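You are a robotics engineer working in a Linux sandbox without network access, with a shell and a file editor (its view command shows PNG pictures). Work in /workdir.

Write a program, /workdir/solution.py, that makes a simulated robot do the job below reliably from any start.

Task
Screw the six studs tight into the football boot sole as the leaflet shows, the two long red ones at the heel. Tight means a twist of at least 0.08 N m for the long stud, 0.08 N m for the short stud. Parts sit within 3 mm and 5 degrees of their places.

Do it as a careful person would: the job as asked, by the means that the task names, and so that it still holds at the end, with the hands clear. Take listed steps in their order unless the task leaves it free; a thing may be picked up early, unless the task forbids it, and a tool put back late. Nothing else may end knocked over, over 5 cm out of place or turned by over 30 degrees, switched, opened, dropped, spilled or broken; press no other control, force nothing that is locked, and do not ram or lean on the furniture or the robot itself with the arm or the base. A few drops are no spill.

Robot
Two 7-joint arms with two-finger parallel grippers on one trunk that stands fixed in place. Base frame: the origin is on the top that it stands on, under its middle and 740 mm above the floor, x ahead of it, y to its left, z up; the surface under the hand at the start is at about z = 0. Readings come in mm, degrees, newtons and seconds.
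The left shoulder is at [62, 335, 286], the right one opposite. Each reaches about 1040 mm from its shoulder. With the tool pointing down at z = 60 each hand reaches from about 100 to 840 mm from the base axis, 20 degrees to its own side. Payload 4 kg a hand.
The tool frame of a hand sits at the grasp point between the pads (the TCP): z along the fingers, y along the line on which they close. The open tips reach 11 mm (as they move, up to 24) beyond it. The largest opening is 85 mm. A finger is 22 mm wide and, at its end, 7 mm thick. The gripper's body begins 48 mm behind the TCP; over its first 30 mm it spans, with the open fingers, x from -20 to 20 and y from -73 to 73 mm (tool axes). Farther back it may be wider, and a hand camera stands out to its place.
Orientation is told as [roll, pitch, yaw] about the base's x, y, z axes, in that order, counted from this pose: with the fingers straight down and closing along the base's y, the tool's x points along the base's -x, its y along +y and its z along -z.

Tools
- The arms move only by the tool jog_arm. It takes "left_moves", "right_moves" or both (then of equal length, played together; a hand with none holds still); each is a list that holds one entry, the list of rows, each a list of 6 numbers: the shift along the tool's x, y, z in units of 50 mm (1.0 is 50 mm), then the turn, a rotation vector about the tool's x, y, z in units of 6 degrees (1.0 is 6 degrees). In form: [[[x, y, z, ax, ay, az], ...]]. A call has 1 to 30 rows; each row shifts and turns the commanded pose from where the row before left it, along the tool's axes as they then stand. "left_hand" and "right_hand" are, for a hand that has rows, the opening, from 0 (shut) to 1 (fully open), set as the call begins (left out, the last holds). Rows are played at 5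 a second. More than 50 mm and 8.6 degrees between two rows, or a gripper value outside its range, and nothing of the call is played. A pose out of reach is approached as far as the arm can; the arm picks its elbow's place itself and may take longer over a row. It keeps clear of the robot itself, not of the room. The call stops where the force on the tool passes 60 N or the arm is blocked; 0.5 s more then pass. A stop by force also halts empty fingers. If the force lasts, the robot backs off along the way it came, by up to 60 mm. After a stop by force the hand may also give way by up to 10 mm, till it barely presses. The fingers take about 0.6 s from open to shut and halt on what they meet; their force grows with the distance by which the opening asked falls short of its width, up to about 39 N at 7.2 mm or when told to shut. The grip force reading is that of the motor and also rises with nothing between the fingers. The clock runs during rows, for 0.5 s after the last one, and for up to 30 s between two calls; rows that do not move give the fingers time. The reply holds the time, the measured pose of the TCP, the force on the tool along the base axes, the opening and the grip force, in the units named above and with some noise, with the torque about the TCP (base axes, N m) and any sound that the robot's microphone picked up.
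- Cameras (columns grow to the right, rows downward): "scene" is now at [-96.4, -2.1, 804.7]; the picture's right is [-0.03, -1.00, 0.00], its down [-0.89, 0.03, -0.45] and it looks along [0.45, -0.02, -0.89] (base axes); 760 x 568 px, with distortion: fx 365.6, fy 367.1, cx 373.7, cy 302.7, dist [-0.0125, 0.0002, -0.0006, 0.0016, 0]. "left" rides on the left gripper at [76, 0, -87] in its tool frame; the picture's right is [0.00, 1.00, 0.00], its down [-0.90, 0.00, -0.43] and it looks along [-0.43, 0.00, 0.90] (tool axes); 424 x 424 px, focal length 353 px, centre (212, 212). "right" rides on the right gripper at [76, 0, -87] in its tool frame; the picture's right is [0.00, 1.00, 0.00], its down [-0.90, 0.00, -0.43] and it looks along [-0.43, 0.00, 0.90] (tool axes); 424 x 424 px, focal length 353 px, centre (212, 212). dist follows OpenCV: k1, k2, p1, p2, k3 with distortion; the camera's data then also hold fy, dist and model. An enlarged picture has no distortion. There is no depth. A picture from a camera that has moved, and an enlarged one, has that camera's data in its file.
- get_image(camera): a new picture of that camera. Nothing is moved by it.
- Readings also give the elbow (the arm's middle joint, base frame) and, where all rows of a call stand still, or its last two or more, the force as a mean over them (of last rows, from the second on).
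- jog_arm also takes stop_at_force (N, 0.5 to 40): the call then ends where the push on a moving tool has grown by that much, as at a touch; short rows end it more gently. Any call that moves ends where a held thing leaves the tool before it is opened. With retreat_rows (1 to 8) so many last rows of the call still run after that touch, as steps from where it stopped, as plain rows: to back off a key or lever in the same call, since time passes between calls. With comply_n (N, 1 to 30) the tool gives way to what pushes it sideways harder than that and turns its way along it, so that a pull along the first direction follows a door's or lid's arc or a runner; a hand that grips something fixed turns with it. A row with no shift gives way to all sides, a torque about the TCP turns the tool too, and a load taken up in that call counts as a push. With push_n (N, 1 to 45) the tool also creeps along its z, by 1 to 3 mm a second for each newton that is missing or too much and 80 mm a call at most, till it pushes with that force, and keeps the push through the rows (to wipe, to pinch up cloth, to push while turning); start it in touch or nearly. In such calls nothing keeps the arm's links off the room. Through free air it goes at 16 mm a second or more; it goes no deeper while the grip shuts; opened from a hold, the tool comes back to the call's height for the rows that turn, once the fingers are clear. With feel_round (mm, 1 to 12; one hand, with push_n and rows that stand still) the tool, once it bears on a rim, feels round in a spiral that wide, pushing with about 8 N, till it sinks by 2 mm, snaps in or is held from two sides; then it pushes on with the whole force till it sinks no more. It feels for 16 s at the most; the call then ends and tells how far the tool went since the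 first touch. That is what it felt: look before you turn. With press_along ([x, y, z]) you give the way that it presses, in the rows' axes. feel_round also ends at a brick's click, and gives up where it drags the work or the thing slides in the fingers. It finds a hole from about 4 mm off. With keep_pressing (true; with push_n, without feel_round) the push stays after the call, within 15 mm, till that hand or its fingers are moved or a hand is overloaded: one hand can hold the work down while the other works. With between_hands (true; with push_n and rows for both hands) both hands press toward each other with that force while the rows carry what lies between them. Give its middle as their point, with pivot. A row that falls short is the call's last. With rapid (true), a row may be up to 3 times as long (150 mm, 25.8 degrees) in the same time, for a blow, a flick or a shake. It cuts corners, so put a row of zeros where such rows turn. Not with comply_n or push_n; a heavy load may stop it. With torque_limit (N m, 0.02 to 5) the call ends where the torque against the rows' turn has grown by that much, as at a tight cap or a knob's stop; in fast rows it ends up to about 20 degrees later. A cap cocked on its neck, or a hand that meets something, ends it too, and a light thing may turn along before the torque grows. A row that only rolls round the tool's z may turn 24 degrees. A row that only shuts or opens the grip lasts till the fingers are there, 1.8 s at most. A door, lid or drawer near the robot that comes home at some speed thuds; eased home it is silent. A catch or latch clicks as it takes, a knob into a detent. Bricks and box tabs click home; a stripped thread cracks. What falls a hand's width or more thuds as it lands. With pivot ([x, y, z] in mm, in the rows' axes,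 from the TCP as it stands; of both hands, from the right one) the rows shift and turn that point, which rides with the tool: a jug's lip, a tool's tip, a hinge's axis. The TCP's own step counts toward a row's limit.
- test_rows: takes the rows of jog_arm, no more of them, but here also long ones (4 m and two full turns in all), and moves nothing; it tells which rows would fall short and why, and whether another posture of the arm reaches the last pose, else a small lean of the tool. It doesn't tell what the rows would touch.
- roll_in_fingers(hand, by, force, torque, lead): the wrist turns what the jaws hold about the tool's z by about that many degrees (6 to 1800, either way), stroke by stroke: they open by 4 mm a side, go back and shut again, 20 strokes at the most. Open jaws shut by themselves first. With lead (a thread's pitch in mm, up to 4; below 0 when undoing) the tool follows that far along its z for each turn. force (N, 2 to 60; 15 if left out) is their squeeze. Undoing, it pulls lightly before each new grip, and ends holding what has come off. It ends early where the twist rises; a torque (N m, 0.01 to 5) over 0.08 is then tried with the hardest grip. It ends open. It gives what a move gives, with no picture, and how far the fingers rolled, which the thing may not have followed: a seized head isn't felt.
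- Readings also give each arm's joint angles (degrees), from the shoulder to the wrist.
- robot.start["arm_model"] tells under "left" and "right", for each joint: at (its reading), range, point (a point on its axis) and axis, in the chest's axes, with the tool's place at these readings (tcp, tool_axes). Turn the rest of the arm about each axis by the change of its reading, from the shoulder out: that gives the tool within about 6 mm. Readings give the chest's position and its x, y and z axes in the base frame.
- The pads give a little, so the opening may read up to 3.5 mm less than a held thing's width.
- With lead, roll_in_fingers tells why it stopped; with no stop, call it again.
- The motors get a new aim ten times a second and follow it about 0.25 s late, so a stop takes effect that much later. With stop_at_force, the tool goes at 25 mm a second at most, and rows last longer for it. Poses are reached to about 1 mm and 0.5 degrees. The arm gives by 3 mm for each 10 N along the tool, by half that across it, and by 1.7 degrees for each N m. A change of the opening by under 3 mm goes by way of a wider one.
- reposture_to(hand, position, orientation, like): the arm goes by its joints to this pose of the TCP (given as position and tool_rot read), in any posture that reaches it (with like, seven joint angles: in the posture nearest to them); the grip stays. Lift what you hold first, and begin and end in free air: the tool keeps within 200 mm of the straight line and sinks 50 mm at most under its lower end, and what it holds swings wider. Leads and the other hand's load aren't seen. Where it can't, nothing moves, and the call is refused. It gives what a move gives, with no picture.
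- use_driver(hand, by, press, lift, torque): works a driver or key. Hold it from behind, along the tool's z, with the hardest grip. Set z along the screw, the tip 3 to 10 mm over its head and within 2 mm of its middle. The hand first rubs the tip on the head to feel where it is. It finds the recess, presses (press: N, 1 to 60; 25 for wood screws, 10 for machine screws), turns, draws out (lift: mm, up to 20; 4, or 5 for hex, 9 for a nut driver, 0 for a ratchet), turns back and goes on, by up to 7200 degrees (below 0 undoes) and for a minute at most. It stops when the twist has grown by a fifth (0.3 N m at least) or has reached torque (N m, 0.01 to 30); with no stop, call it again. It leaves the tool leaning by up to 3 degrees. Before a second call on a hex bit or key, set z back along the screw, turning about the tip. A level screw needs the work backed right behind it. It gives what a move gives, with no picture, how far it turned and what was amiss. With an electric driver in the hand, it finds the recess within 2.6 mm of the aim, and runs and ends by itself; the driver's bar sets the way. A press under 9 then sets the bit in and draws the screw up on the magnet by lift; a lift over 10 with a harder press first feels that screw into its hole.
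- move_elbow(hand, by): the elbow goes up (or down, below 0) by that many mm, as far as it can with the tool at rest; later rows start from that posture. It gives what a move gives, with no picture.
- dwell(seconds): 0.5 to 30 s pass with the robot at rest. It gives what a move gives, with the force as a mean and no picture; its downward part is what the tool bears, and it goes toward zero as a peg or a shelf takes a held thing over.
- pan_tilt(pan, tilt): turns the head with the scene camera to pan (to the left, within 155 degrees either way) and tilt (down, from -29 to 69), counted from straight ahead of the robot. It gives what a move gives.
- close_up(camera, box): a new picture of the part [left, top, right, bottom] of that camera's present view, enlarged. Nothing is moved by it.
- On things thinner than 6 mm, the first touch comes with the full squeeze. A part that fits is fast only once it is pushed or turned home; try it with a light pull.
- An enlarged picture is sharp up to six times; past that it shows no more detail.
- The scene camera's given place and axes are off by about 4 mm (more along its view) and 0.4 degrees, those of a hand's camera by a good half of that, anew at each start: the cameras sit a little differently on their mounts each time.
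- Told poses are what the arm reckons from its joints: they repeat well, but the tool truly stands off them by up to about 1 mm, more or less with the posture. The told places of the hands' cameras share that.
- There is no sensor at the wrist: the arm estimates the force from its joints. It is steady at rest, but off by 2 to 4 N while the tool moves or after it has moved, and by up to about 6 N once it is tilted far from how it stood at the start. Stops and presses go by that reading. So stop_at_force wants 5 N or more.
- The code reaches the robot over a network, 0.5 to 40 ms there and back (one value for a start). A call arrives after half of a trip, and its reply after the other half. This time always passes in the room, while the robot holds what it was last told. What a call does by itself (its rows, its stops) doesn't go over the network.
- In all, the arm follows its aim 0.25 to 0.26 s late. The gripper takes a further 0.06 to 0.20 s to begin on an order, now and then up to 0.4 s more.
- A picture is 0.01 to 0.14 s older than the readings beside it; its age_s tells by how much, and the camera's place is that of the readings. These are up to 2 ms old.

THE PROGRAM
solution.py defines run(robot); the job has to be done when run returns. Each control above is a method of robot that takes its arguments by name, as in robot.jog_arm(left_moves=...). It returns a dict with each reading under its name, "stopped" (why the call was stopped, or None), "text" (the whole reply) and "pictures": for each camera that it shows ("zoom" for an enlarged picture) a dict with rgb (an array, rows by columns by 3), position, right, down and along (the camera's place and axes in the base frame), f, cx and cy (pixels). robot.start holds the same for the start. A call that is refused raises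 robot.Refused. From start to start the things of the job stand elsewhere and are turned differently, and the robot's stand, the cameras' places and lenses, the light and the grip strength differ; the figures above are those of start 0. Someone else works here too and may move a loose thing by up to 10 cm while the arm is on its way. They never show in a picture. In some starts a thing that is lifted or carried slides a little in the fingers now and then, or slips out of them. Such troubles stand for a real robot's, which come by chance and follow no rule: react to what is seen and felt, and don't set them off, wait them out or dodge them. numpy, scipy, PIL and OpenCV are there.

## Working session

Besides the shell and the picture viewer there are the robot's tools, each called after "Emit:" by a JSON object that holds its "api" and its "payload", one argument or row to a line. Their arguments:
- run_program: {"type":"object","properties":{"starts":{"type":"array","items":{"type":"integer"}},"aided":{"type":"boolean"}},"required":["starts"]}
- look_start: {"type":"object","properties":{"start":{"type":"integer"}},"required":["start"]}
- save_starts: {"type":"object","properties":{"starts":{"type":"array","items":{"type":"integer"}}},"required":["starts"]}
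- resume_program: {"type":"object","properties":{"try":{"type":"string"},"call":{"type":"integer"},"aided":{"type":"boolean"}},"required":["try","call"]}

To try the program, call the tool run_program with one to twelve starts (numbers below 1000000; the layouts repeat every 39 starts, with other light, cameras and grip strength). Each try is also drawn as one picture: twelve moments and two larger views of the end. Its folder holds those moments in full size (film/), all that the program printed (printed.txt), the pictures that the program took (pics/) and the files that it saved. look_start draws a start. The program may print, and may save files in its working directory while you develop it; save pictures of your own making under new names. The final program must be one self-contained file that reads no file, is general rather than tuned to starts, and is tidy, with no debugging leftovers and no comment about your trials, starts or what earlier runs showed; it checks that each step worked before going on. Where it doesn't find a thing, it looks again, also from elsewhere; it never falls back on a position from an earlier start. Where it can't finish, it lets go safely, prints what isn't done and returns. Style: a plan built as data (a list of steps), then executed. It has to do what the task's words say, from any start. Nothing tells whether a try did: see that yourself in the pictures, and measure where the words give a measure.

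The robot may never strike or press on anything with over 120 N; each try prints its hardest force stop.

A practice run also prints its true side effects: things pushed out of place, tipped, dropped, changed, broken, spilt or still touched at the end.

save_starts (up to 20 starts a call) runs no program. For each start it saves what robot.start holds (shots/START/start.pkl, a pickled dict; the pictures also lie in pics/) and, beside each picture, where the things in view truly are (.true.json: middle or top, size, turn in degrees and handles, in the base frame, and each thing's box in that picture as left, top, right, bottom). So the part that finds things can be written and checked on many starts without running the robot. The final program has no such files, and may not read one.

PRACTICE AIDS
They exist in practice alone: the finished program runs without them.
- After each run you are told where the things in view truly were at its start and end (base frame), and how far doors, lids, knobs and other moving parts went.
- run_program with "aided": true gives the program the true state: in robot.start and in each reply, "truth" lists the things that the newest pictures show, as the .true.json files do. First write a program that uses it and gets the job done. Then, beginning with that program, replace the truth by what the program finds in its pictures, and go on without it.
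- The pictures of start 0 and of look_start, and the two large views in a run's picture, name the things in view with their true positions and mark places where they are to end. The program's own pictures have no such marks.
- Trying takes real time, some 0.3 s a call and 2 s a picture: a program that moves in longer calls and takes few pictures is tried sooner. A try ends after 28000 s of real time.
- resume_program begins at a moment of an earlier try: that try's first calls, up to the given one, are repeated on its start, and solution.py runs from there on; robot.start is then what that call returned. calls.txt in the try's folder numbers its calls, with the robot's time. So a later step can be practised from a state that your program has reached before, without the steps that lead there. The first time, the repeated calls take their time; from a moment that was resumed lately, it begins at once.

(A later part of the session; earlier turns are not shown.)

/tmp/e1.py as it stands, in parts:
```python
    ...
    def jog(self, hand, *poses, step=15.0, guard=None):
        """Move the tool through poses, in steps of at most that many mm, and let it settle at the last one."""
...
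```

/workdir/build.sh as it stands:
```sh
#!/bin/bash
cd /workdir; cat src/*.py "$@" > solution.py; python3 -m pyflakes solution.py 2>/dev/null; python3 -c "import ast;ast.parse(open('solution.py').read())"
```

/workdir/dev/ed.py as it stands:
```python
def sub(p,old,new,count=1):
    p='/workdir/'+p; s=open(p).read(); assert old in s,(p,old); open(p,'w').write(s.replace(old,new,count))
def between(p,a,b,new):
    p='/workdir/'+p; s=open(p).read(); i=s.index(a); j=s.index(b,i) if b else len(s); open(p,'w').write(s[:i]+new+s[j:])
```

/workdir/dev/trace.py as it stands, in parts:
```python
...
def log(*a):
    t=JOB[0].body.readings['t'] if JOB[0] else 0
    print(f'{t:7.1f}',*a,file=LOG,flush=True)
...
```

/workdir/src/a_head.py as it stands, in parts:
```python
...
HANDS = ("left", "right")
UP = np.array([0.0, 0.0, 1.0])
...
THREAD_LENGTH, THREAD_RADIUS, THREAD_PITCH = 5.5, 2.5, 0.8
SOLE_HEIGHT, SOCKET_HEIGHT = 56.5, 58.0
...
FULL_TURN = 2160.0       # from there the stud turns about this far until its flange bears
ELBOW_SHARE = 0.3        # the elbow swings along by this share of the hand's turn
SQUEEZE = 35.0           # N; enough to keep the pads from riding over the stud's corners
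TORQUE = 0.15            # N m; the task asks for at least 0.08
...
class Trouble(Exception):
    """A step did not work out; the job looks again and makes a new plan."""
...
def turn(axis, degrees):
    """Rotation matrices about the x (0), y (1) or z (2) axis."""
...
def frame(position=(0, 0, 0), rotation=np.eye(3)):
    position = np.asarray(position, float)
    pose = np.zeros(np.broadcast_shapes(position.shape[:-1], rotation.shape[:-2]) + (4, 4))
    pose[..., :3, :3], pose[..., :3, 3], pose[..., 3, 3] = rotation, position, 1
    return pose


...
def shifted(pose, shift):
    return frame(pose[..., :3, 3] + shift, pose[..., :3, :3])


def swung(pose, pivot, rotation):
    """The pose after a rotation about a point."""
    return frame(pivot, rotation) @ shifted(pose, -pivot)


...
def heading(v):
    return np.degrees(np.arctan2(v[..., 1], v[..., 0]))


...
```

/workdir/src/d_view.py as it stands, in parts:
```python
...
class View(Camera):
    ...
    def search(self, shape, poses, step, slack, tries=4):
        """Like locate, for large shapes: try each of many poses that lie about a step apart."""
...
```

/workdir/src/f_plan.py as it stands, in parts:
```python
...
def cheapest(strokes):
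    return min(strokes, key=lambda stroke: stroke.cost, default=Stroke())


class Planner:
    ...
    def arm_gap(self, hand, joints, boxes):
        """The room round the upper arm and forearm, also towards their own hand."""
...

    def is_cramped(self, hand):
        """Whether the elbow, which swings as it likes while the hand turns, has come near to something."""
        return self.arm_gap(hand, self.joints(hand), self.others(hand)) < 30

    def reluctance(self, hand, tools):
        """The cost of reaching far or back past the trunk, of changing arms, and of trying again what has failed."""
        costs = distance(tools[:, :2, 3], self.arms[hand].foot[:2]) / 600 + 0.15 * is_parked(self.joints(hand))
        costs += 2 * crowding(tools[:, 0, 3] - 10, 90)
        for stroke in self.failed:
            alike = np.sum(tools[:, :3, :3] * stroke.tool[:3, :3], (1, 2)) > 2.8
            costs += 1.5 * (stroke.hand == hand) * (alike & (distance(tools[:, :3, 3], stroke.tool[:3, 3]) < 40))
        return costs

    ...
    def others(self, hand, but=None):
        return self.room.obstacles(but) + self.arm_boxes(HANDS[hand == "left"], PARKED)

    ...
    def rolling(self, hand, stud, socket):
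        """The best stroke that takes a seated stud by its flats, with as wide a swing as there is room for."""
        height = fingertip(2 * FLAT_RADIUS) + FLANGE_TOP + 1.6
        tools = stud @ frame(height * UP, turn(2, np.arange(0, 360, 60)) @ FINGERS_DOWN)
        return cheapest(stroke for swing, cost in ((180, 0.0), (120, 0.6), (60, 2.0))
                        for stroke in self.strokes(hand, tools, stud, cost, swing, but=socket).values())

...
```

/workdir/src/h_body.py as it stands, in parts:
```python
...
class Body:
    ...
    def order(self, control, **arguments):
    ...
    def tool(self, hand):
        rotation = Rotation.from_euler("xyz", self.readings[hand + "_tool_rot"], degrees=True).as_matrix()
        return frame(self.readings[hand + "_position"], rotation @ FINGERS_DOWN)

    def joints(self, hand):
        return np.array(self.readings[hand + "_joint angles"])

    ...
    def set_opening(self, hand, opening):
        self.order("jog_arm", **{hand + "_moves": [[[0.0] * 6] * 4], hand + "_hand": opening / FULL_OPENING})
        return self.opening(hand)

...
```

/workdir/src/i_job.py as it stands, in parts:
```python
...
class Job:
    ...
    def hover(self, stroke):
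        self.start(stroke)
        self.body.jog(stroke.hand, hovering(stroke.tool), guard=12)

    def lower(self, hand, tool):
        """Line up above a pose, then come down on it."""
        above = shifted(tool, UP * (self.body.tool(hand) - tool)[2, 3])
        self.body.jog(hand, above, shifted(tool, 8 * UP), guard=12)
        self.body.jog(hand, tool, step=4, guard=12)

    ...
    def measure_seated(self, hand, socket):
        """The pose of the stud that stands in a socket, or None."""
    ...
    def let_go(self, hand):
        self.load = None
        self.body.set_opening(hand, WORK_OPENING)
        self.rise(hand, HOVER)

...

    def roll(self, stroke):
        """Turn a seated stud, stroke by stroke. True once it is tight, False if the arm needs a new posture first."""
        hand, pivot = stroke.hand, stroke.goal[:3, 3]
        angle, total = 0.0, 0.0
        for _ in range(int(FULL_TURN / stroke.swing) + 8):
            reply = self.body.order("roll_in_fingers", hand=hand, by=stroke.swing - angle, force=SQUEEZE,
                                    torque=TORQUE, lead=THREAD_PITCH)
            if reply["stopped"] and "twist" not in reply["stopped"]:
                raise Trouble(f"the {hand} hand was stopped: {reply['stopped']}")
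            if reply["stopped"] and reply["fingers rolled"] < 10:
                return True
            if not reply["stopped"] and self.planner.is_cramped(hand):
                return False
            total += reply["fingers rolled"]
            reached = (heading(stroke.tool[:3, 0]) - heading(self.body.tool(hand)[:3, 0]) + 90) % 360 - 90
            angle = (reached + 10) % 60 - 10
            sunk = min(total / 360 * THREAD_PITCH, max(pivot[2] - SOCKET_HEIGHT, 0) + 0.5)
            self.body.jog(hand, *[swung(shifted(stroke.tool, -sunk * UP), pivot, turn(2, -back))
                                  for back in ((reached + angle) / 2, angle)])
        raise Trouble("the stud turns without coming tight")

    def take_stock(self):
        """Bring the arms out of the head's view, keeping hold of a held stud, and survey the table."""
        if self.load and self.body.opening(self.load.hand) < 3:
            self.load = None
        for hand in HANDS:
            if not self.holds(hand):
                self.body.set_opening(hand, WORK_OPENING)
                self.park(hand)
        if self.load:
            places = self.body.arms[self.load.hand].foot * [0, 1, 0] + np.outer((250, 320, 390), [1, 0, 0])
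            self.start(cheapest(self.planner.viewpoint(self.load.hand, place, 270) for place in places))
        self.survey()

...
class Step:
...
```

```bash
cd /workdir && cat > dev/torque.py <<'E'


def _mean(b,h,n=36): return np.mean([b.order('dwell',seconds=.5)[h+'_ft_torque'][2] for _ in range(n)])
def _undo(job):
    b=job.body
    for socket in sorted(job.tight):
        stroke=cheapest(job.planner.rolling(h,frame(job.room.socket(socket)),socket) for h in HANDS); job.hover(stroke); h=stroke.hand
        stud=job.measure_seated(h,socket); stroke=job.planner.rolling(h,stud,socket); job.hover(stroke); job.lower(h,stroke.tool)
        t0=_mean(b,h,60); b.set_opening(h,0); out=[]; h0=heading(b.tool(h)[:3,0]); sign=1 if socket.endswith('1') else -1
        for step in (0,2,2,2,2,3,4,5,10,10):
            if sign>0 and out and out[-1][1]>.2: break
            r=b.order('jog_arm',**{h+'_moves':[[[0,0,0,0,0,sign*step/24]]*4+[[0]*6]]})
            out.append((round(float((h0-heading(b.tool(h)[:3,0])+180)%360-180),1),round(float(_mean(b,h)-t0),3)))
        g=r[h+'_grip_force']; b.set_opening(h,26); t1=_mean(b,h,60); job.let_go(h); after=job.measure_seated(h,socket)
        print(socket,'tighten' if sign>0 else 'undo',round(t0,3),round(t1,3),g,out,'stud turned',round((heading(stud[:3,0])-heading(after[:3,0])+30)%60-30,1))
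    job.undone=True
TORQUE=0.12
PLAN=PLAN[:5]+[Step('undo',_undo,lambda job:hasattr(job,'undone'))]+PLAN[-1:]
for _s in PLAN: setattr(Job,_s.action.__name__,_s.action)
E
./build.sh dev/torque.py dev/trace.py
python3 - <<'E'
import re,glob
for f in sorted(glob.glob('/workdir/runs/01[89]_start*/log.txt')):
    L=open(f).read().split('\n'); out=[]; prev=None; rolled=False
    for l in L:
        m=re.search(r'view \d+ (long|short) .* x (-?[\d.]+) d',l)
        if 'roll ' in l: rolled=True
        if m:
            if rolled: out.append(round((prev-float(m[2]))%60)); rolled=False
            prev=float(m[2])
    print(f.split('/')[-2],out)
E
```

```text
018_start41 [25, 25, 25, 25, 25, 25]
018_start46 [24, 25, 25, 25, 25, 60, 60, 0, 60, 60, 60, 60, 60, 59, 60, 60, 60, 60, 60, 60, 60, 60, 60, 60, 60, 60, 60, 60, 60, 60, 60, 0, 60, 31, 0]
018_start50 [25, 25, 26, 25, 26, 25]
018_start51 [25, 26, 25, 25, 26, 24]
018_start53 [25, 25, 25, 25, 26, 25]
018_start6 [26, 26, 25, 25, 25, 60, 24]
018_start61 [25, 25, 25, 25, 25, 26]
018_start62 [26, 24, 25, 25, 25, 25]
018_start63 [26, 26, 25, 25, 26]
018_start65 []
018_start73 [25, 25, 26, 25, 25, 24]
018_start76 [25, 25, 26, 26, 26, 24]
019_start0 [22, 19]
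019_start6 [24, 25]
```

Emit:
{"api": "run_program", "payload": {
  "starts": [6,0],
  "aided": true
}}

```text
start 6: the program ran to its end; ended at 1590 s after 1166 calls; force stops 0; side effects: none; picture: runs/020_start6/film.png
truly, at the start (base frame, mm): boot sole middle [238.0, 120.0, 29.0], turned -103.0 degrees; long stud middle [329.0, -267.0, 21.0], turned -109.0 degrees; short stud middle [190.0, 312.0, 10.0], turned 25.0 degrees; short stud middle [300.0, -116.0, 18.0], turned -161.0 degrees; short stud middle [231.0, 485.0, 19.0], turned -111.0 degrees; short stud middle [131.0, -276.0, 10.0], turned 45.0 degrees; studding leaflet middle [557.0, 393.0, 133.0], turned -95.0 degrees; stud board middle [227.0, 500.0, 11.0], turned -116.0 degrees; second stud board middle [281.0, -197.0, 11.0], turned -108.0 degrees
truly, at the end (base frame, mm): boot sole middle [238.0, 120.0, 29.0], turned -103.0 degrees; long stud middle [279.0, 214.0, 65.0], turned 41.0 degrees; long stud middle [239.0, 222.0, 65.0], turned 20.0 degrees; short stud middle [190.0, 312.0, 10.0], turned 25.0 degrees; short stud middle [300.0, -116.0, 18.0], turned -161.0 degrees; short stud middle [231.0, 485.0, 19.0], turned -111.0 degrees; short stud middle [131.0, -276.0, 10.0], turned 45.0 degrees
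heel 1 tighten 0.092 0.04 21.5 [(0.0, 0.029), (1.9, -0.04), (3.8, 0.034), (5.5, 0.077), (7.3, 0.144), (10.3, 0.115), (14.5, 0.033), (19.6, 0.048), (30.0, 0.041), (40.1, -0.186)] stud turned 2.0
heel 2 undo -0.011 0.017 21.4 [(0.0, 0.126), (-1.7, 0.011), (-3.7, -0.122), (-5.9, -0.001), (-7.8, -0.066), (-10.7, -0.091), (-14.8, -0.046), (-20.1, -0.009), (-29.9, -0.097), (-39.8, 0.027)] stud turned 21.1
All six studs are tight.
end 1590.2 ['heel 1', 'heel 2'] 293 MB 14 cpu

start 0: the program ran to its end; ended at 1349 s after 909 calls; force stops 0; side effects: none; picture: runs/020_start0/film.png
truly, at the start (base frame, mm): boot sole middle [306.0, 57.0, 29.0], turned 20.0 degrees; long stud middle [352.0, -445.0, 18.0], turned 177.0 degrees; long stud middle [250.0, 368.0, 21.0], turned -10.0 degrees; short stud middle [185.0, 207.0, 10.0], turned 174.0 degrees; short stud middle [187.0, -286.0, 10.0], turned -131.0 degrees; short stud middle [371.0, 269.0, 19.0], turned -104.0 degrees; short stud middle [224.0, -459.0, 19.0], turned -175.0 degrees; second stud board middle [310.0, -401.0, 11.0], turned -91.0 degrees; studding leaflet middle [620.0, 177.0, 133.0], turned -92.0 degrees; stud board middle [323.0, 298.0, 11.0], turned -87.0 degrees
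truly, at the end (base frame, mm): boot sole middle [306.0, 57.0, 29.0], turned 20.0 degrees; long stud middle [219.0, 2.0, 65.0], turned 64.0 degrees; long stud middle [205.0, 40.0, 65.0], turned 50.0 degrees; short stud middle [185.0, 207.0, 10.0], turned 174.0 degrees; short stud middle [187.0, -286.0, 10.0], turned -131.0 degrees; short stud middle [371.0, 269.0, 19.0], turned -104.0 degrees; short stud middle [224.0, -459.0, 19.0], turned -175.0 degrees
heel 1 tighten -0.101 -0.114 39.0 [(0.0, 0.011), (1.4, 0.167), (3.4, 0.311)] stud turned 0.1
heel 2 undo -0.078 0.028 38.7 [(0.0, -0.077), (-1.6, -0.168), (-3.6, -0.209), (-5.6, -0.291), (-7.6, -0.15), (-10.6, -0.212), (-14.6, -0.007), (-19.9, -0.253), (-30.0, -0.088), (-40.0, 0.023)] stud turned 20.1
All six studs are tight.
end 1349.4 ['heel 1', 'heel 2'] 292 MB 14 cpu
```

```bash
cd /workdir && python3 - <<'E'
exec(open('dev/ed.py').read())
between('src/i_job.py','    def roll(self','    def take_stock','''    def roll(self, stroke):
        """Turn a seated stud until it has twice withstood the torque. False if the arm needs a new posture first."""
        hand, pivot = stroke.hand, stroke.goal[:3, 3]
        angle, total, stops, elbow_gaps = 0.0, 0.0, 0, []
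        for _ in range(int(FULL_TURN / stroke.swing) + 8):
            reply = self.body.order("roll_in_fingers", hand=hand, by=stroke.swing - angle, force=SQUEEZE,
                                    torque=TORQUE, lead=THREAD_PITCH)
            if reply["stopped"] and "twist" not in reply["stopped"]:
                raise Trouble(f"the {hand} hand was stopped: {reply['stopped']}")
            stops += bool(reply["stopped"])
            if stops == 2:
                return True
            elbow_gaps.append(self.planner.arm_gap(hand, self.body.joints(hand), self.planner.others(hand)))
            if not stops and elbow_gaps[-1] < min(30, elbow_gaps[0] - 5):
                return False
            total += reply["fingers rolled"]
            reached = (heading(stroke.tool[:3, 0]) - heading(self.body.tool(hand)[:3, 0]) + 90) % 360 - 90
            angle = (reached + 10) % 60 - 10
            sunk = min(total / 360 * THREAD_PITCH, max(pivot[2] - SOCKET_HEIGHT, 0) + 0.5)
            self.body.jog(hand, *[swung(shifted(stroke.tool, -sunk * UP), pivot, turn(2, -back))
                                  for back in ((reached + angle) / 2, angle)])
        raise Trouble("the stud turns without coming tight")

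''')
between('src/f_plan.py','    def is_cramped','    def reluctance','')
sub('src/a_head.py',"SQUEEZE = 35.0           # N; enough to keep the pads from riding over the stud's corners","SQUEEZE = 35.0           # N; of the fingers while they turn a stud")
E
./build.sh dev/trace.py; awk 'length>120{print FILENAME": "FNR}' src/*.py; bash dev/sum.sh 018 150 6 | grep -v 'left the tool' | head -40; grep -h 'stroke .* swing 60\|stroke .* swing 120' runs/018_start46/log.txt | sort | uniq -c | head -5
```

```text
== start41 end 2198.5 ['heel 1', 'heel 2', 'middle 1', 'middle 2', 'toe 1', 'toe 2'] 186 MB 99 cpu | seat 7 pick 13 put 5 insp 38
 1311.4 !! the stud is not where it was
== start46 end 2115.4 ['heel 1', 'heel 2', 'middle 1', 'middle 2', 'toe 1', 'toe 2'] 185 MB 39 cpu | seat 6 pick 6 put 0 insp 8
== start50 end 2126.4 ['heel 1', 'heel 2', 'middle 1', 'middle 2', 'toe 1', 'toe 2'] 188 MB 79 cpu | seat 8 pick 13 put 5 insp 26
   63.6 !! the stud slipped out of the fingers
  375.5 !! the socket 'heel 2' is not where it was
  408.1 !! the socket 'heel 2' is not where it was
== start51 end 1827.3 ['heel 1', 'heel 2', 'middle 1', 'middle 2', 'toe 1', 'toe 2'] 189 MB 62 cpu | seat 7 pick 10 put 3 insp 12
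== start53 end 1685.3 ['heel 1', 'heel 2', 'middle 1', 'middle 2', 'toe 1', 'toe 2'] 184 MB 35 cpu | seat 6 pick 7 put 1 insp 9
== start6 end 2028.7 ['heel 1', 'heel 2', 'middle 1', 'middle 2', 'toe 1', 'toe 2'] 186 MB 44 cpu | seat 6 pick 7 put 1 insp 11
 1215.4 !! no hand can get there
 1625.2 !! the stud turns without coming tight
== start61 end 1742.6 ['heel 1', 'heel 2', 'middle 1', 'middle 2', 'toe 1', 'toe 2'] 186 MB 49 cpu | seat 6 pick 8 put 2 insp 12
 1456.8 !! no hand can get there
== start62 end 2530.2 ['heel 1', 'heel 2', 'middle 1', 'middle 2', 'toe 1', 'toe 2'] 187 MB 121 cpu | seat 10 pick 17 put 7 insp 34
  773.7    repo l [ 514.1 -241.1  204.4] heard: thud dq 1 q [ 70.  46.   3.  89. -86. -41.  32.]
== start63 end 2783.4 ['heel 1', 'heel 2', 'middle 1', 'middle 2', 'toe 2'] 189 MB 344 cpu | seat 6 pick 9 put 3 insp 111
 1519.6 !! no hand can get there
 1641.2 !! the right arm has no free way
 1742.2 !! the right arm has no free way
 1774.9 !! no hand can get there
 1887.4 !! the right arm has no free way
== start65 end 135.7 [] 186 MB 31 cpu | seat 1 pick 1 put 0 insp 2
   69.4 !! no hand can get there
   79.0 !! no hand can get there
   84.7 !! no hand can get there
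   90.2 !! no hand can get there
   95.8 !! no hand can get there
  101.5 !! no hand can get there
== start73 end 1755.2 ['heel 1', 'heel 2', 'middle 1', 'middle 2', 'toe 1', 'toe 2'] 200 MB 47 cpu | seat 6 pick 9 put 1 insp 11
  568.2 !! the stud is not where it was
 1466.7 !! the stud is not where it was
== start76 end 1945.4 ['heel 1', 'heel 2', 'middle 1', 'middle 2', 'toe 1', 'toe 2'] 186 MB 56 cpu | seat 6 pick 10 put 3 insp 19
   98.1 !! the stud is not where it was
      1   863.7    stroke right 2.1 swing 120
      1   876.5    stroke right 1.9 swing 120
      1  1458.2    stroke right 6.2 swing 60
      1  1473.0    stroke right 5.5 swing 60
      1  1498.3    stroke right 5.5 swing 60
```

```bash
cd /workdir && for s in 41 73 76; do grep -B8 -A1 "stud is not where" runs/018_start$s/log.txt | grep -v 'jog_\|repo' | cut -c1-170; echo; done
```

```text
 1303.4    loose [395.03 432.08  14.5 ] tilt 0.0 az -5 x -0.5
 1303.4    direct 2.8 0.4s
 1303.4    planned left 2.1 [ 6.    0.   27.97] slant 0.0 spin 30.0
 1303.4 >> pick
 1303.4    stroke left 2.1 swing 0.0
 1311.4    view 76 short 0.08 [401.48 426.43  17.75] tilt 3.0 az -179 x -2.0 d [ 6.45 -5.65  3.25] 0.0s
 1311.4 !! the stud is not where it was
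 1311.4 >> recover

  561.3    loose [319.64 219.52  14.5 ] tilt 0.0 az -35 x 100.0
  561.3    direct 2.8 0.4s
  561.3    planned left 2.0 [-0.69 -0.   28.05] slant -5.0 spin 30.0
  561.3 >> pick
  561.3    stroke left 2.0 swing 0.0
  568.2    view 33 short 0.10 [323.65 224.8   12.89] tilt 2.9 az 160 x 100.5 d [ 4.01  5.28 -1.61] 0.0s
  568.2 !! the stud is not where it was
  568.2 >> recover
--
 1453.5    direct 3.2 0.9s
 1453.5    planned right 2.3 [ 0.69  0.   28.05] slant 5.0 spin 30.0
 1453.5 >> pick
 1453.5    stroke right 2.3 swing 0.0
 1466.7    view 81 short 0.35 [ 401.13 -117.6     4.49] tilt 23.9 az 93 x 133.1 d [ 1.13  0.69 -0.7 ] 0.0s
 1466.7 !! the stud is not where it was
 1466.7 >> recover

   90.5    loose [ 383.9  -401.18    5.5 ] tilt 0.0 az 5 x 53.3
   90.5    direct 2.3 1.1s
   90.5    planned right 1.4 [ 0.69  0.   28.41] slant -10.0 spin 30.0
   90.5 >> pick
   90.5    stroke right 1.4 swing 0.0
   98.1    view 17 long 0.08 [ 379.3  -404.89    5.76] tilt 3.4 az -172 x 52.0 d [-4.61 -3.71  0.26] 0.0s
   98.1 !! the stud is not where it was
   98.1 >> recover
```

Emit:
{"api": "run_program", "payload": {
  "starts": [63,65,50,46,40,54,72,55,57,59,66,68],
  "aided": true
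}}

```text
start 63: the program ran to its end; ended at 1822 s after 550 calls; force stops 0; side effects: none; picture: runs/021_start63/film.png
truly, at the start (base frame, mm): boot sole middle [329.0, 138.0, 29.0], turned 75.0 degrees; long stud middle [323.0, -244.0, 18.0], turned -2.0 degrees; long stud middle [324.0, 476.0, 21.0], turned 158.0 degrees; short stud middle [173.0, 407.0, 10.0], turned -43.0 degrees; short stud middle [224.0, -57.0, 9.0], turned -159.0 degrees; short stud middle [364.0, 420.0, 19.0], turned 77.0 degrees; short stud middle [287.0, -350.0, 9.0], turned -151.0 degrees; studding leaflet middle [612.0, 381.0, 133.0], turned -92.0 degrees; stud board middle [363.0, 445.0, 11.0], turned -113.0 degrees; second stud board middle [298.0, -202.0, 11.0], turned -90.0 degrees
truly, at the end (base frame, mm): boot sole middle [329.0, 138.0, 29.0], turned 75.0 degrees; long stud middle [323.0, 36.0, 65.0], turned -130.0 degrees; long stud middle [284.0, 46.0, 65.0], turned 110.0 degrees; short stud middle [316.0, 177.0, 62.0], turned -30.0 degrees; short stud middle [321.0, 231.0, 62.0], turned 40.0 degrees; short stud middle [370.0, 163.0, 62.0], turned 160.0 degrees; short stud middle [378.0, 215.0, 62.0], turned 120.0 degrees
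While trying to set in the first middle stud: the right hand was stopped: stopped in row 2 (right hand): the held thing left the tool; the commanded pose is now the measured one.
While trying to set in the second middle stud: the left arm did not arrive: stopped (left hand): the held thing left the tool; the commanded pose is now the measured one.
All six studs are tight.
end 1821.8 ['heel 1', 'heel 2', 'middle 1', 'middle 2', 'toe 1', 'toe 2'] 296 MB 53 cpu

start 65: the program ran to its end; ended at 1718 s after 468 calls; force stops 0; side effects: none; picture: runs/021_start65/film.png
truly, at the start (base frame, mm): boot sole middle [227.0, 131.0, 29.0], turned 109.0 degrees; long stud middle [332.0, -182.0, 12.0], turned -69.0 degrees; long stud middle [96.0, 578.0, 12.0], turned 80.0 degrees; short stud middle [196.0, -55.0, 19.0], turned -29.0 degrees; short stud middle [258.0, 484.0, 18.0], turned -88.0 degrees; short stud middle [229.0, -294.0, 9.0], turned -38.0 degrees; studding leaflet middle [455.0, 426.0, 133.0], turned -93.0 degrees; stud board middle [226.0, 525.0, 11.0], turned -96.0 degrees; second stud board middle [196.0, -143.0, 11.0], turned -94.0 degrees
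truly, at the end (base frame, mm): boot sole middle [227.0, 131.0, 29.0], turned 109.0 degrees; long stud middle [280.0, 43.0, 65.0], turned -32.0 degrees; long stud middle [242.0, 30.0, 65.0], turned 11.0 degrees; short stud middle [247.0, 174.0, 62.0], turned -50.0 degrees; short stud middle [224.0, 222.0, 62.0], turned -110.0 degrees; short stud middle [195.0, 156.0, 62.0], turned -60.0 degrees; short stud middle [168.0, 203.0, 62.0], turned 171.0 degrees
All six studs are tight.
end 1718.3 ['heel 1', 'heel 2', 'middle 1', 'middle 2', 'toe 1', 'toe 2'] 294 MB 51 cpu

start 50: the program ran to its end; ended at 1752 s after 492 calls; force stops 0; side effects: none; picture: runs/021_start50/film.png
truly, at the start (base frame, mm): boot sole middle [247.0, 77.0, 29.0], turned 158.0 degrees; long stud middle [354.0, -177.0, 18.0], turned -148.0 degrees; long stud middle [202.0, 443.0, 12.0], turned 27.0 degrees; short stud middle [291.0, 284.0, 9.0], turned 21.0 degrees; short stud middle [251.0, -206.0, 18.0], turned 20.0 degrees; short stud middle [302.0, 418.0, 19.0], turned 148.0 degrees; short stud middle [169.0, -322.0, 10.0], turned -119.0 degrees; studding leaflet middle [606.0, 357.0, 133.0], turned -96.0 degrees; second stud board middle [350.0, -227.0, 11.0], turned -63.0 degrees; stud board middle [308.0, 428.0, 11.0], turned -90.0 degrees
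truly, at the end (base frame, mm): boot sole middle [247.0, 77.0, 29.0], turned 158.0 degrees; long stud middle [333.0, 22.0, 65.0], turned -170.0 degrees; long stud middle [348.0, 60.0, 65.0], turned 50.0 degrees; short stud middle [175.0, 135.0, 62.0], turned 40.0 degrees; short stud middle [153.0, 80.0, 62.0], turned -120.0 degrees; short stud middle [227.0, 121.0, 62.0], turned 141.0 degrees; short stud middle [206.0, 69.0, 62.0], turned -149.0 degrees
While trying to set in the second toe stud: the left arm did not arrive: stopped (left hand): the held thing left the tool; the commanded pose is now the measured one.
All six studs are tight.
end 1752.5 ['heel 1', 'heel 2', 'middle 1', 'middle 2', 'toe 1', 'toe 2'] 296 MB 42 cpu

start 46: the program ran to its end; ended at 2023 s after 610 calls; force stops 0; side effects: none; picture: runs/021_start46/film.png
truly, at the start (base frame, mm): boot sole middle [205.0, 194.0, 29.0], turned 90.0 degrees; long stud middle [222.0, -95.0, 21.0], turned 151.0 degrees; long stud middle [220.0, 562.0, 21.0], turned 143.0 degrees; short stud middle [196.0, 416.0, 19.0], turned -77.0 degrees; short stud middle [164.0, -25.0, 10.0], turned -146.0 degrees; short stud middle [249.0, 508.0, 10.0], turned 28.0 degrees; short stud middle [61.0, -176.0, 10.0], turned -30.0 degrees; studding leaflet middle [447.0, 423.0, 133.0], turned -100.0 degrees; second stud board middle [216.0, -177.0, 11.0], turned -88.0 degrees; stud board middle [144.0, 516.0, 11.0], turned -108.0 degrees
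truly, at the end (base frame, mm): boot sole middle [205.0, 193.0, 29.0], turned 90.0 degrees; long stud middle [186.0, 93.0, 65.0], turned -102.0 degrees; long stud middle [227.0, 93.0, 65.0], turned 73.0 degrees; short stud middle [237.0, 228.0, 62.0], turned -110.0 degrees; short stud middle [231.0, 281.0, 62.0], turned 120.0 degrees; short stud middle [172.0, 281.0, 62.0], turned 20.0 degrees; short stud middle [182.0, 228.0, 62.0], turned -50.0 degrees
While trying to set in the second heel stud: the stud is not where it was.
While trying to set in the second heel stud: the stud slipped out of the fingers.
All six studs are tight.
end 2023.5 ['heel 1', 'heel 2', 'middle 1', 'middle 2', 'toe 1', 'toe 2'] 295 MB 53 cpu

start 40: the program ran to its end; ended at 1961 s after 613 calls; force stops 1, the hardest at 60 N; side effects: none; picture: runs/021_start40/film.png
truly, at the start (base frame, mm): boot sole middle [243.0, 131.0, 29.0], turned 166.0 degrees; long stud middle [373.0, -326.0, 18.0], turned -53.0 degrees; long stud middle [230.0, 473.0, 21.0], turned -24.0 degrees; short stud middle [286.0, 300.0, 9.0], turned -38.0 degrees; short stud middle [182.0, -152.0, 10.0], turned -151.0 degrees; short stud middle [443.0, 429.0, 10.0], turned 156.0 degrees; short stud middle [165.0, -319.0, 10.0], turned -93.0 degrees; studding leaflet middle [622.0, 415.0, 133.0], turned -93.0 degrees; stud board middle [298.0, 445.0, 11.0], turned -95.0 degrees; second stud board middle [339.0, -298.0, 11.0], turned -57.0 degrees
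truly, at the end (base frame, mm): boot sole middle [243.0, 131.0, 29.0], turned 166.0 degrees; long stud middle [335.0, 87.0, 65.0], turned 90.0 degrees; long stud middle [345.0, 126.0, 65.0], turned -140.0 degrees; short stud middle [165.0, 179.0, 62.0], turned -9.0 degrees; short stud middle [217.0, 171.0, 62.0], turned 180.0 degrees; short stud middle [204.0, 118.0, 62.0], turned 50.0 degrees; short stud middle [150.0, 122.0, 62.0], turned -135.0 degrees
While trying to set in the first heel stud: the fingers shut to 0.0 mm, not on a stud.
While trying to set in the second heel stud: the right hand was stopped: stopped in row 3 (right hand): the held thing left the tool; the commanded pose is now the measured one.
While trying to set in the second heel stud: the stud slipped out of the fingers.
While trying to set in the second heel stud: the right arm did not arrive: stopped (right hand): the held thing left the tool; the commanded pose is now the measured one.
While trying to set in the second toe stud: the right arm did not arrive: stopped (right hand): the held thing left the tool; the commanded pose is now the measured one.
All six studs are tight.
end 1961.0 ['heel 1', 'heel 2', 'middle 1', 'middle 2', 'toe 1', 'toe 2'] 296 MB 79 cpu

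start 54: the program ran to its end; ended at 1749 s after 496 calls; force stops 0; side effects: none; picture: runs/021_start54/film.png
truly, at the start (base frame, mm): boot sole middle [243.0, -40.0, 29.0], turned 14.0 degrees; long stud middle [428.0, -432.0, 12.0], turned -81.0 degrees; long stud middle [215.0, 355.0, 12.0], turned -166.0 degrees; short stud middle [211.0, 136.0, 19.0], turned 144.0 degrees; short stud middle [252.0, -322.0, 10.0], turned 43.0 degrees; short stud middle [299.0, 188.0, 19.0], turned -102.0 degrees; short stud middle [221.0, -494.0, 19.0], turned 36.0 degrees; second stud board middle [296.0, -463.0, 11.0], turned -99.0 degrees; studding leaflet middle [588.0, 114.0, 133.0], turned -96.0 degrees
truly, at the end (base frame, mm): boot sole middle [243.0, -40.0, 29.0], turned 14.0 degrees; long stud middle [150.0, -84.0, 65.0], turned -4.0 degrees; long stud middle [141.0, -44.0, 65.0], turned -59.0 degrees; short stud middle [284.0, -63.0, 62.0], turned 109.0 degrees; short stud middle [271.0, -9.0, 62.0], turned -51.0 degrees; short stud middle [334.0, -45.0, 62.0], turned -90.0 degrees; short stud middle [320.0, 12.0, 62.0], turned 9.0 degrees
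All six studs are tight.
end 1748.5 ['heel 1', 'heel 2', 'middle 1', 'middle 2', 'toe 1', 'toe 2'] 295 MB 49 cpu

start 72: the program ran to its end; ended at 1784 s after 508 calls; force stops 0; side effects: none; picture: runs/021_start72/film.png
truly, at the start (base frame, mm): boot sole middle [344.0, 155.0, 29.0], turned -73.0 degrees; long stud middle [422.0, -234.0, 12.0], turned -113.0 degrees; long stud middle [222.0, 542.0, 12.0], turned 11.0 degrees; short stud middle [187.0, 468.0, 10.0], turned -30.0 degrees; short stud middle [433.0, -119.0, 9.0], turned 106.0 degrees; short stud middle [357.0, 479.0, 19.0], turned 109.0 degrees; short stud middle [349.0, -289.0, 19.0], turned -54.0 degrees; second stud board middle [295.0, -189.0, 11.0], turned -90.0 degrees; stud board middle [371.0, 475.0, 11.0], turned -74.0 degrees
truly, at the end (base frame, mm): boot sole middle [343.0, 155.0, 29.0], turned -73.0 degrees; long stud middle [294.0, 244.0, 65.0], turned -90.0 degrees; long stud middle [333.0, 256.0, 65.0], turned 40.0 degrees; short stud middle [400.0, 80.0, 62.0], turned -19.0 degrees; short stud middle [344.0, 63.0, 62.0], turned -20.0 degrees; short stud middle [322.0, 112.0, 62.0], turned 10.0 degrees; short stud middle [375.0, 128.0, 62.0], turned -40.0 degrees
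All six studs are tight.
end 1784.4 ['heel 1', 'heel 2', 'middle 1', 'middle 2', 'toe 1', 'toe 2'] 293 MB 52 cpu

start 55: the program ran to its end; ended at 1930 s after 595 calls; force stops 0; side effects: none; picture: runs/021_start55/film.png
truly, at the start (base frame, mm): boot sole middle [255.0, 138.0, 29.0], turned -113.0 degrees; long stud middle [424.0, -182.0, 12.0], turned -89.0 degrees; long stud middle [213.0, 614.0, 21.0], turned 33.0 degrees; short stud middle [275.0, 501.0, 18.0], turned 129.0 degrees; short stud middle [387.0, -139.0, 19.0], turned 100.0 degrees; short stud middle [323.0, 574.0, 19.0], turned -61.0 degrees; short stud middle [357.0, -245.0, 19.0], turned 80.0 degrees; second stud board middle [298.0, -152.0, 11.0], turned -90.0 degrees; studding leaflet middle [557.0, 437.0, 133.0], turned -81.0 degrees; stud board middle [255.0, 546.0, 11.0], turned -63.0 degrees
truly, at the end (base frame, mm): boot sole middle [256.0, 138.0, 29.0], turned -114.0 degrees; long stud middle [314.0, 222.0, 65.0], turned -74.0 degrees; long stud middle [277.0, 238.0, 65.0], turned 90.0 degrees; short stud middle [196.0, 68.0, 62.0], turned -70.0 degrees; short stud middle [250.0, 45.0, 62.0], turned -180.0 degrees; short stud middle [212.0, 119.0, 62.0], turned -130.0 degrees; short stud middle [263.0, 97.0, 62.0], turned -170.0 degrees
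While trying to set in the second toe stud: the left arm did not arrive: stopped (left hand): the held thing left the tool; the commanded pose is now the measured one.
While trying to set in the second toe stud: the left arm did not arrive: stopped (left hand): the held thing left the tool; the commanded pose is now the measured one.
All six studs are tight.
end 1930.2 ['heel 1', 'heel 2', 'middle 1', 'middle 2', 'toe 1', 'toe 2'] 296 MB 60 cpu

start 57: the program ran to its end; ended at 1948 s after 600 calls; force stops 0; side effects: none; picture: runs/021_start57/film.png
truly, at the start (base frame, mm): boot sole middle [260.0, 172.0, 29.0], turned 153.0 degrees; long stud middle [361.0, -286.0, 12.0], turned 46.0 degrees; long stud middle [244.0, 574.0, 12.0], turned 175.0 degrees; short stud middle [140.0, 366.0, 9.0], turned 88.0 degrees; short stud middle [167.0, -234.0, 19.0], turned -76.0 degrees; short stud middle [345.0, 477.0, 19.0], turned -47.0 degrees; short stud middle [220.0, -343.0, 19.0], turned 26.0 degrees; studding leaflet middle [550.0, 388.0, 133.0], turned -96.0 degrees; stud board middle [268.0, 423.0, 11.0], turned -77.0 degrees; second stud board middle [248.0, -252.0, 11.0], turned -90.0 degrees
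truly, at the end (base frame, mm): boot sole middle [259.0, 172.0, 29.0], turned 153.0 degrees; long stud middle [340.0, 109.0, 65.0], turned 8.0 degrees; long stud middle [358.0, 145.0, 65.0], turned 40.0 degrees; short stud middle [167.0, 183.0, 62.0], turned 120.0 degrees; short stud middle [218.0, 168.0, 62.0], turned -88.0 degrees; short stud middle [243.0, 217.0, 62.0], turned 140.0 degrees; short stud middle [193.0, 236.0, 62.0], turned -51.0 degrees
While trying to set in the second heel stud: the stud is not where it was.
While trying to set in the first middle stud: the left arm did not arrive: stopped (left hand): the held thing left the tool; the commanded pose is now the measured one.
While trying to set in the first middle stud: the left arm did not arrive: stopped (left hand): the held thing left the tool; the commanded pose is now the measured one.
While trying to set in the first middle stud: the left hand was stopped: stopped in row 9 (left hand): the held thing left the tool; the commanded pose is now the measured one.
All six studs are tight.
end 1947.9 ['heel 1', 'heel 2', 'middle 1', 'middle 2', 'toe 1', 'toe 2'] 295 MB 73 cpu

start 59: the program ran to its end; ended at 1749 s after 476 calls; force stops 0; side effects: none; picture: runs/021_start59/film.png
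truly, at the start (base frame, mm): boot sole middle [300.0, 167.0, 29.0], turned 32.0 degrees; long stud middle [433.0, -229.0, 9.0], turned 41.0 degrees; short stud middle [326.0, 407.0, 19.0], turned 158.0 degrees; short stud middle [217.0, -110.0, 19.0], turned 3.0 degrees; short stud middle [387.0, 476.0, 19.0], turned 129.0 degrees; short stud middle [295.0, -350.0, 9.0], turned -168.0 degrees; studding leaflet middle [578.0, 449.0, 133.0], turned -95.0 degrees; stud board middle [325.0, 424.0, 11.0], turned -84.0 degrees; second stud board middle [298.0, -202.0, 11.0], turned -90.0 degrees
truly, at the end (base frame, mm): boot sole middle [300.0, 167.0, 29.0], turned 32.0 degrees; long stud middle [227.0, 96.0, 65.0], turned 0.0 degrees; long stud middle [205.0, 130.0, 65.0], turned 80.0 degrees; short stud middle [318.0, 205.0, 62.0], turned 160.0 degrees; short stud middle [357.0, 242.0, 62.0], turned 30.0 degrees; short stud middle [347.0, 158.0, 62.0], turned 30.0 degrees; short stud middle [389.0, 192.0, 62.0], turned 180.0 degrees
All six studs are tight.
end 1749.1 ['heel 1', 'heel 2', 'middle 1', 'middle 2', 'toe 1', 'toe 2'] 294 MB 33 cpu

start 66: the program ran to its end; ended at 1788 s after 541 calls; force stops 0; side effects: none; picture: runs/021_start66/film.png
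truly, at the start (base frame, mm): boot sole middle [299.0, 73.0, 29.0], turned 178.0 degrees; long stud middle [411.0, -321.0, 12.0], turned -2.0 degrees; long stud middle [270.0, 401.0, 21.0], turned -69.0 degrees; short stud middle [265.0, 190.0, 10.0], turned 40.0 degrees; short stud middle [354.0, -303.0, 19.0], turned 48.0 degrees; short stud middle [368.0, 327.0, 10.0], turned -128.0 degrees; short stud middle [339.0, -500.0, 9.0], turned 157.0 degrees; studding leaflet middle [601.0, 292.0, 133.0], turned -84.0 degrees; second stud board middle [298.0, -352.0, 11.0], turned -90.0 degrees; stud board middle [280.0, 378.0, 11.0], turned -114.0 degrees
truly, at the end (base frame, mm): boot sole middle [299.0, 73.0, 29.0], turned 177.0 degrees; long stud middle [398.0, 49.0, 65.0], turned -156.0 degrees; long stud middle [400.0, 90.0, 65.0], turned -160.0 degrees; short stud middle [263.0, 52.0, 62.0], turned 101.0 degrees; short stud middle [210.0, 45.0, 62.0], turned -10.0 degrees; short stud middle [266.0, 107.0, 62.0], turned -110.0 degrees; short stud middle [212.0, 104.0, 62.0], turned -65.0 degrees
While trying to set in the second heel stud: the right arm did not arrive: stopped (right hand): the held thing left the tool; the commanded pose is now the measured one.
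While trying to set in the second toe stud: the stud slipped out of the fingers.
All six studs are tight.
end 1788.2 ['heel 1', 'heel 2', 'middle 1', 'middle 2', 'toe 1', 'toe 2'] 296 MB 56 cpu

start 68: the program ran to its end; ended at 1679 s after 468 calls; force stops 0; side effects: none; picture: runs/021_start68/film.png
truly, at the start (base frame, mm): boot sole middle [263.0, 108.0, 29.0], turned -38.0 degrees; long stud middle [282.0, -240.0, 21.0], turned 151.0 degrees; short stud middle [260.0, -145.0, 19.0], turned -43.0 degrees; short stud middle [288.0, 501.0, 19.0], turned 111.0 degrees; short stud middle [111.0, -266.0, 9.0], turned 83.0 degrees; studding leaflet middle [553.0, 412.0, 133.0], turned -87.0 degrees; stud board middle [312.0, 508.0, 11.0], turned -99.0 degrees; second stud board middle [248.0, -202.0, 11.0], turned -90.0 degrees
truly, at the end (base frame, mm): boot sole middle [263.0, 108.0, 29.0], turned -38.0 degrees; long stud middle [171.0, 153.0, 65.0], turned 130.0 degrees; long stud middle [195.0, 185.0, 65.0], turned 0.0 degrees; short stud middle [352.0, 80.0, 62.0], turned -130.0 degrees; short stud middle [270.0, 61.0, 62.0], turned -100.0 degrees; short stud middle [304.0, 105.0, 62.0], turned 70.0 degrees; short stud middle [315.0, 33.0, 62.0], turned 20.0 degrees
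All six studs are tight.
end 1679.4 ['heel 1', 'heel 2', 'middle 1', 'middle 2', 'toe 1', 'toe 2'] 293 MB 34 cpu
```

```bash
cd /workdir; ls; ls runs | tail -20; grep -n '60 N\|shut to\|!!' runs/021_start40/log.txt | cut -c1-260 | head -30
```

```text
build.sh
dev
pics
runs
shots
solution.py
src
start0
018_start63
018_start65
018_start73
018_start76
019_start0
019_start6
020_start0
020_start6
021_start40
021_start46
021_start50
021_start54
021_start55
021_start57
021_start59
021_start63
021_start65
021_start66
021_start68
021_start72
44:   55.5    jog_ r [ 385.8 -339.7   45.1] tilt 17.5 F [-1.2, 2.8, 2.5] w 0.0 stopped in row 2 (right hand): the force on the tool passed its limit at 60 N (the readings are from after the stop); the commanded pose is now the measured one stops so far: 1, the
45:   55.5 !! the fingers shut to 0.0 mm, not on a stud
47:   56.8    jog_ l [376.1 328.3 809.8] tilt 60.0 F [-2.1, -0.1, 0.4] w 25.6  stops so far: 1, the hardest at 60 N
48:   58.3    jog_ r [ 385.7 -339.7   45.1] tilt 17.4 F [-0.7, 2.9, 1.8] w 26.0  stops so far: 1, the hardest at 60 N
49:   60.4    jog_ r [ 386.2 -339.8  131.8] tilt 17.4 F [-1.1, 3.0, 1.4] w 26.0  stops so far: 1, the hardest at 60 N
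50:   62.7    repo r [ 534.2 -345.2  451.9] tilt 23.8 F [0.2, 0.1, -1.0] w 26.0  stops so far: 1, the hardest at 60 N dq 3 q [ -9.   6.  -2.  79.  -7.  73. -16.]
51:   64.9    repo r [ 376.1 -329.   810.1] tilt 59.9 F [1.3, -2.0, -0.2] w 26.0  stops so far: 1, the hardest at 60 N dq 1 q [ -1. -15.   0.  45.  -1.  90.   0.]
65:   73.2    repo l [491.5 349.3 420.7] tilt 21.8 F [-0.2, -0.9, 0.1] w 25.6  stops so far: 1, the hardest at 60 N dq 9 q [  4.   2.  -1.  88.  11.  72. -74.]
66:   77.5    repo l [273.4 396.7 147.3] tilt 30.1 F [0.2, -0.8, -0.1] w 25.6  stops so far: 1, the hardest at 60 N dq 1 q [  24.   19.   14.  130.   23.   54. -147.]
76:   83.4    repo l [242.6 474.6 131.7] tilt 19.9 F [0.4, -1.6, -0.3] w 25.6  stops so far: 1, the hardest at 60 N dq 1 q [   6.   25.   46.  126.   -8.   54. -140.]
77:   85.9    jog_ l [242.5 475.4  92.3] tilt 20.0 F [0.2, -1.0, -0.9] w 25.6  stops so far: 1, the hardest at 60 N
79:   88.9    jog_ l [234.2 473.5  51.6] tilt 20.0 F [0.3, -0.8, -0.2] w 25.6  stops so far: 1, the hardest at 60 N
80:   90.4    jog_ l [235.6 473.8  42.6] tilt 20.0 F [0.6, -0.3, -1.2] w 25.6  stops so far: 1, the hardest at 60 N
81:   92.1    jog_ l [235.6 473.8  42.6] tilt 20.0 F [1.0, -0.4, -1.1] w 14.8  stops so far: 1, the hardest at 60 N
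82:   93.6    jog_ l [235.5 474.1  86.2] tilt 20.0 F [1.7, -0.2, -0.6] w 14.8  stops so far: 1, the hardest at 60 N
87:   95.6    jog_ l [235.5 474.3 131.7] tilt 20.0 F [0.2, -0.8, -2.4] w 14.8  stops so far: 1, the hardest at 60 N
88:   98.5    repo l [336.6 108.9 138.9] tilt 19.6 F [0.5, 0.0, -0.7] w 14.8  stops so far: 1, the hardest at 60 N dq 1 q [  54.   26.    1.  111.   20.   55. -135.]
89:   99.6    jog_ l [335.6 109.1 140.1] tilt 20.1 F [1.0, -0.3, -0.7] w 14.8  stops so far: 1, the hardest at 60 N
94:  103.0    jog_ l [343.8 121.4 103. ] tilt 19.7 F [0.9, -0.9, -0.1] w 14.8  stops so far: 1, the hardest at 60 N
95:  104.3    jog_ l [343.6 121.3  95.3] tilt 19.7 F [0.6, 0.5, 0.4] w 14.8  stops so far: 1, the hardest at 60 N
98:  106.0    jog_ l [343.3 121.1  90.9] tilt 19.7 F [-0.3, -0.1, 0.4] w 14.8  stops so far: 1, the hardest at 60 N
99:  108.5    jog_ l [340.5 123.3  91. ] tilt 20.1 F [-0.3, 0.2, -1.0] w 14.8  stops so far: 1, the hardest at 60 N
100:  110.0    jog_ l [340.5 123.3  91. ] tilt 20.1 F [-0.2, -0.6, -1.4] w 25.6  stops so far: 1, the hardest at 60 N
101:  111.3    jog_ l [340.8 123.3 118.7] tilt 20.1 F [1.6, 0.0, -0.4] w 25.6  stops so far: 1, the hardest at 60 N
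105:  112.7    jog_ l [340.4 123.5 132.2] tilt 20.1 F [0.5, -1.4, -1.0] w 25.6  stops so far: 1, the hardest at 60 N
106:  115.3    repo l [407.6  73.8 149.7] tilt 13.2 F [-0.8, -0.2, -0.9] w 25.6  stops so far: 1, the hardest at 60 N dq 0 q [ 50.  21.  14. 116.  -1.  31. -90.]
107:  116.8    repo l [345.6 126.5 129.2] tilt 0.1 F [0.6, 0.8, -1.0] w 25.6  stops so far: 1, the hardest at 60 N dq 0 q [ 59.  22.  30. 120. -16.  42. -78.]
108:  118.1    jog_ l [345.3 126.9 118.6] tilt 0.0 F [0.7, 0.2, 0.3] w 25.6  stops so far: 1, the hardest at 60 N
111:  119.5    jog_ l [344.7 127.2 129.9] tilt 0.0 F [0.3, 0.1, -1.2] w 25.6  stops so far: 1, the hardest at 60 N
112:  121.5    repo l [345.8 127.1 129.3] tilt 0.1 F [-0.5, -0.8, -0.3] w 25.6  stops so far: 1, the hardest at 60 N dq 2 q [ 57.  22.  28. 120. -15.  42. -54.]
```

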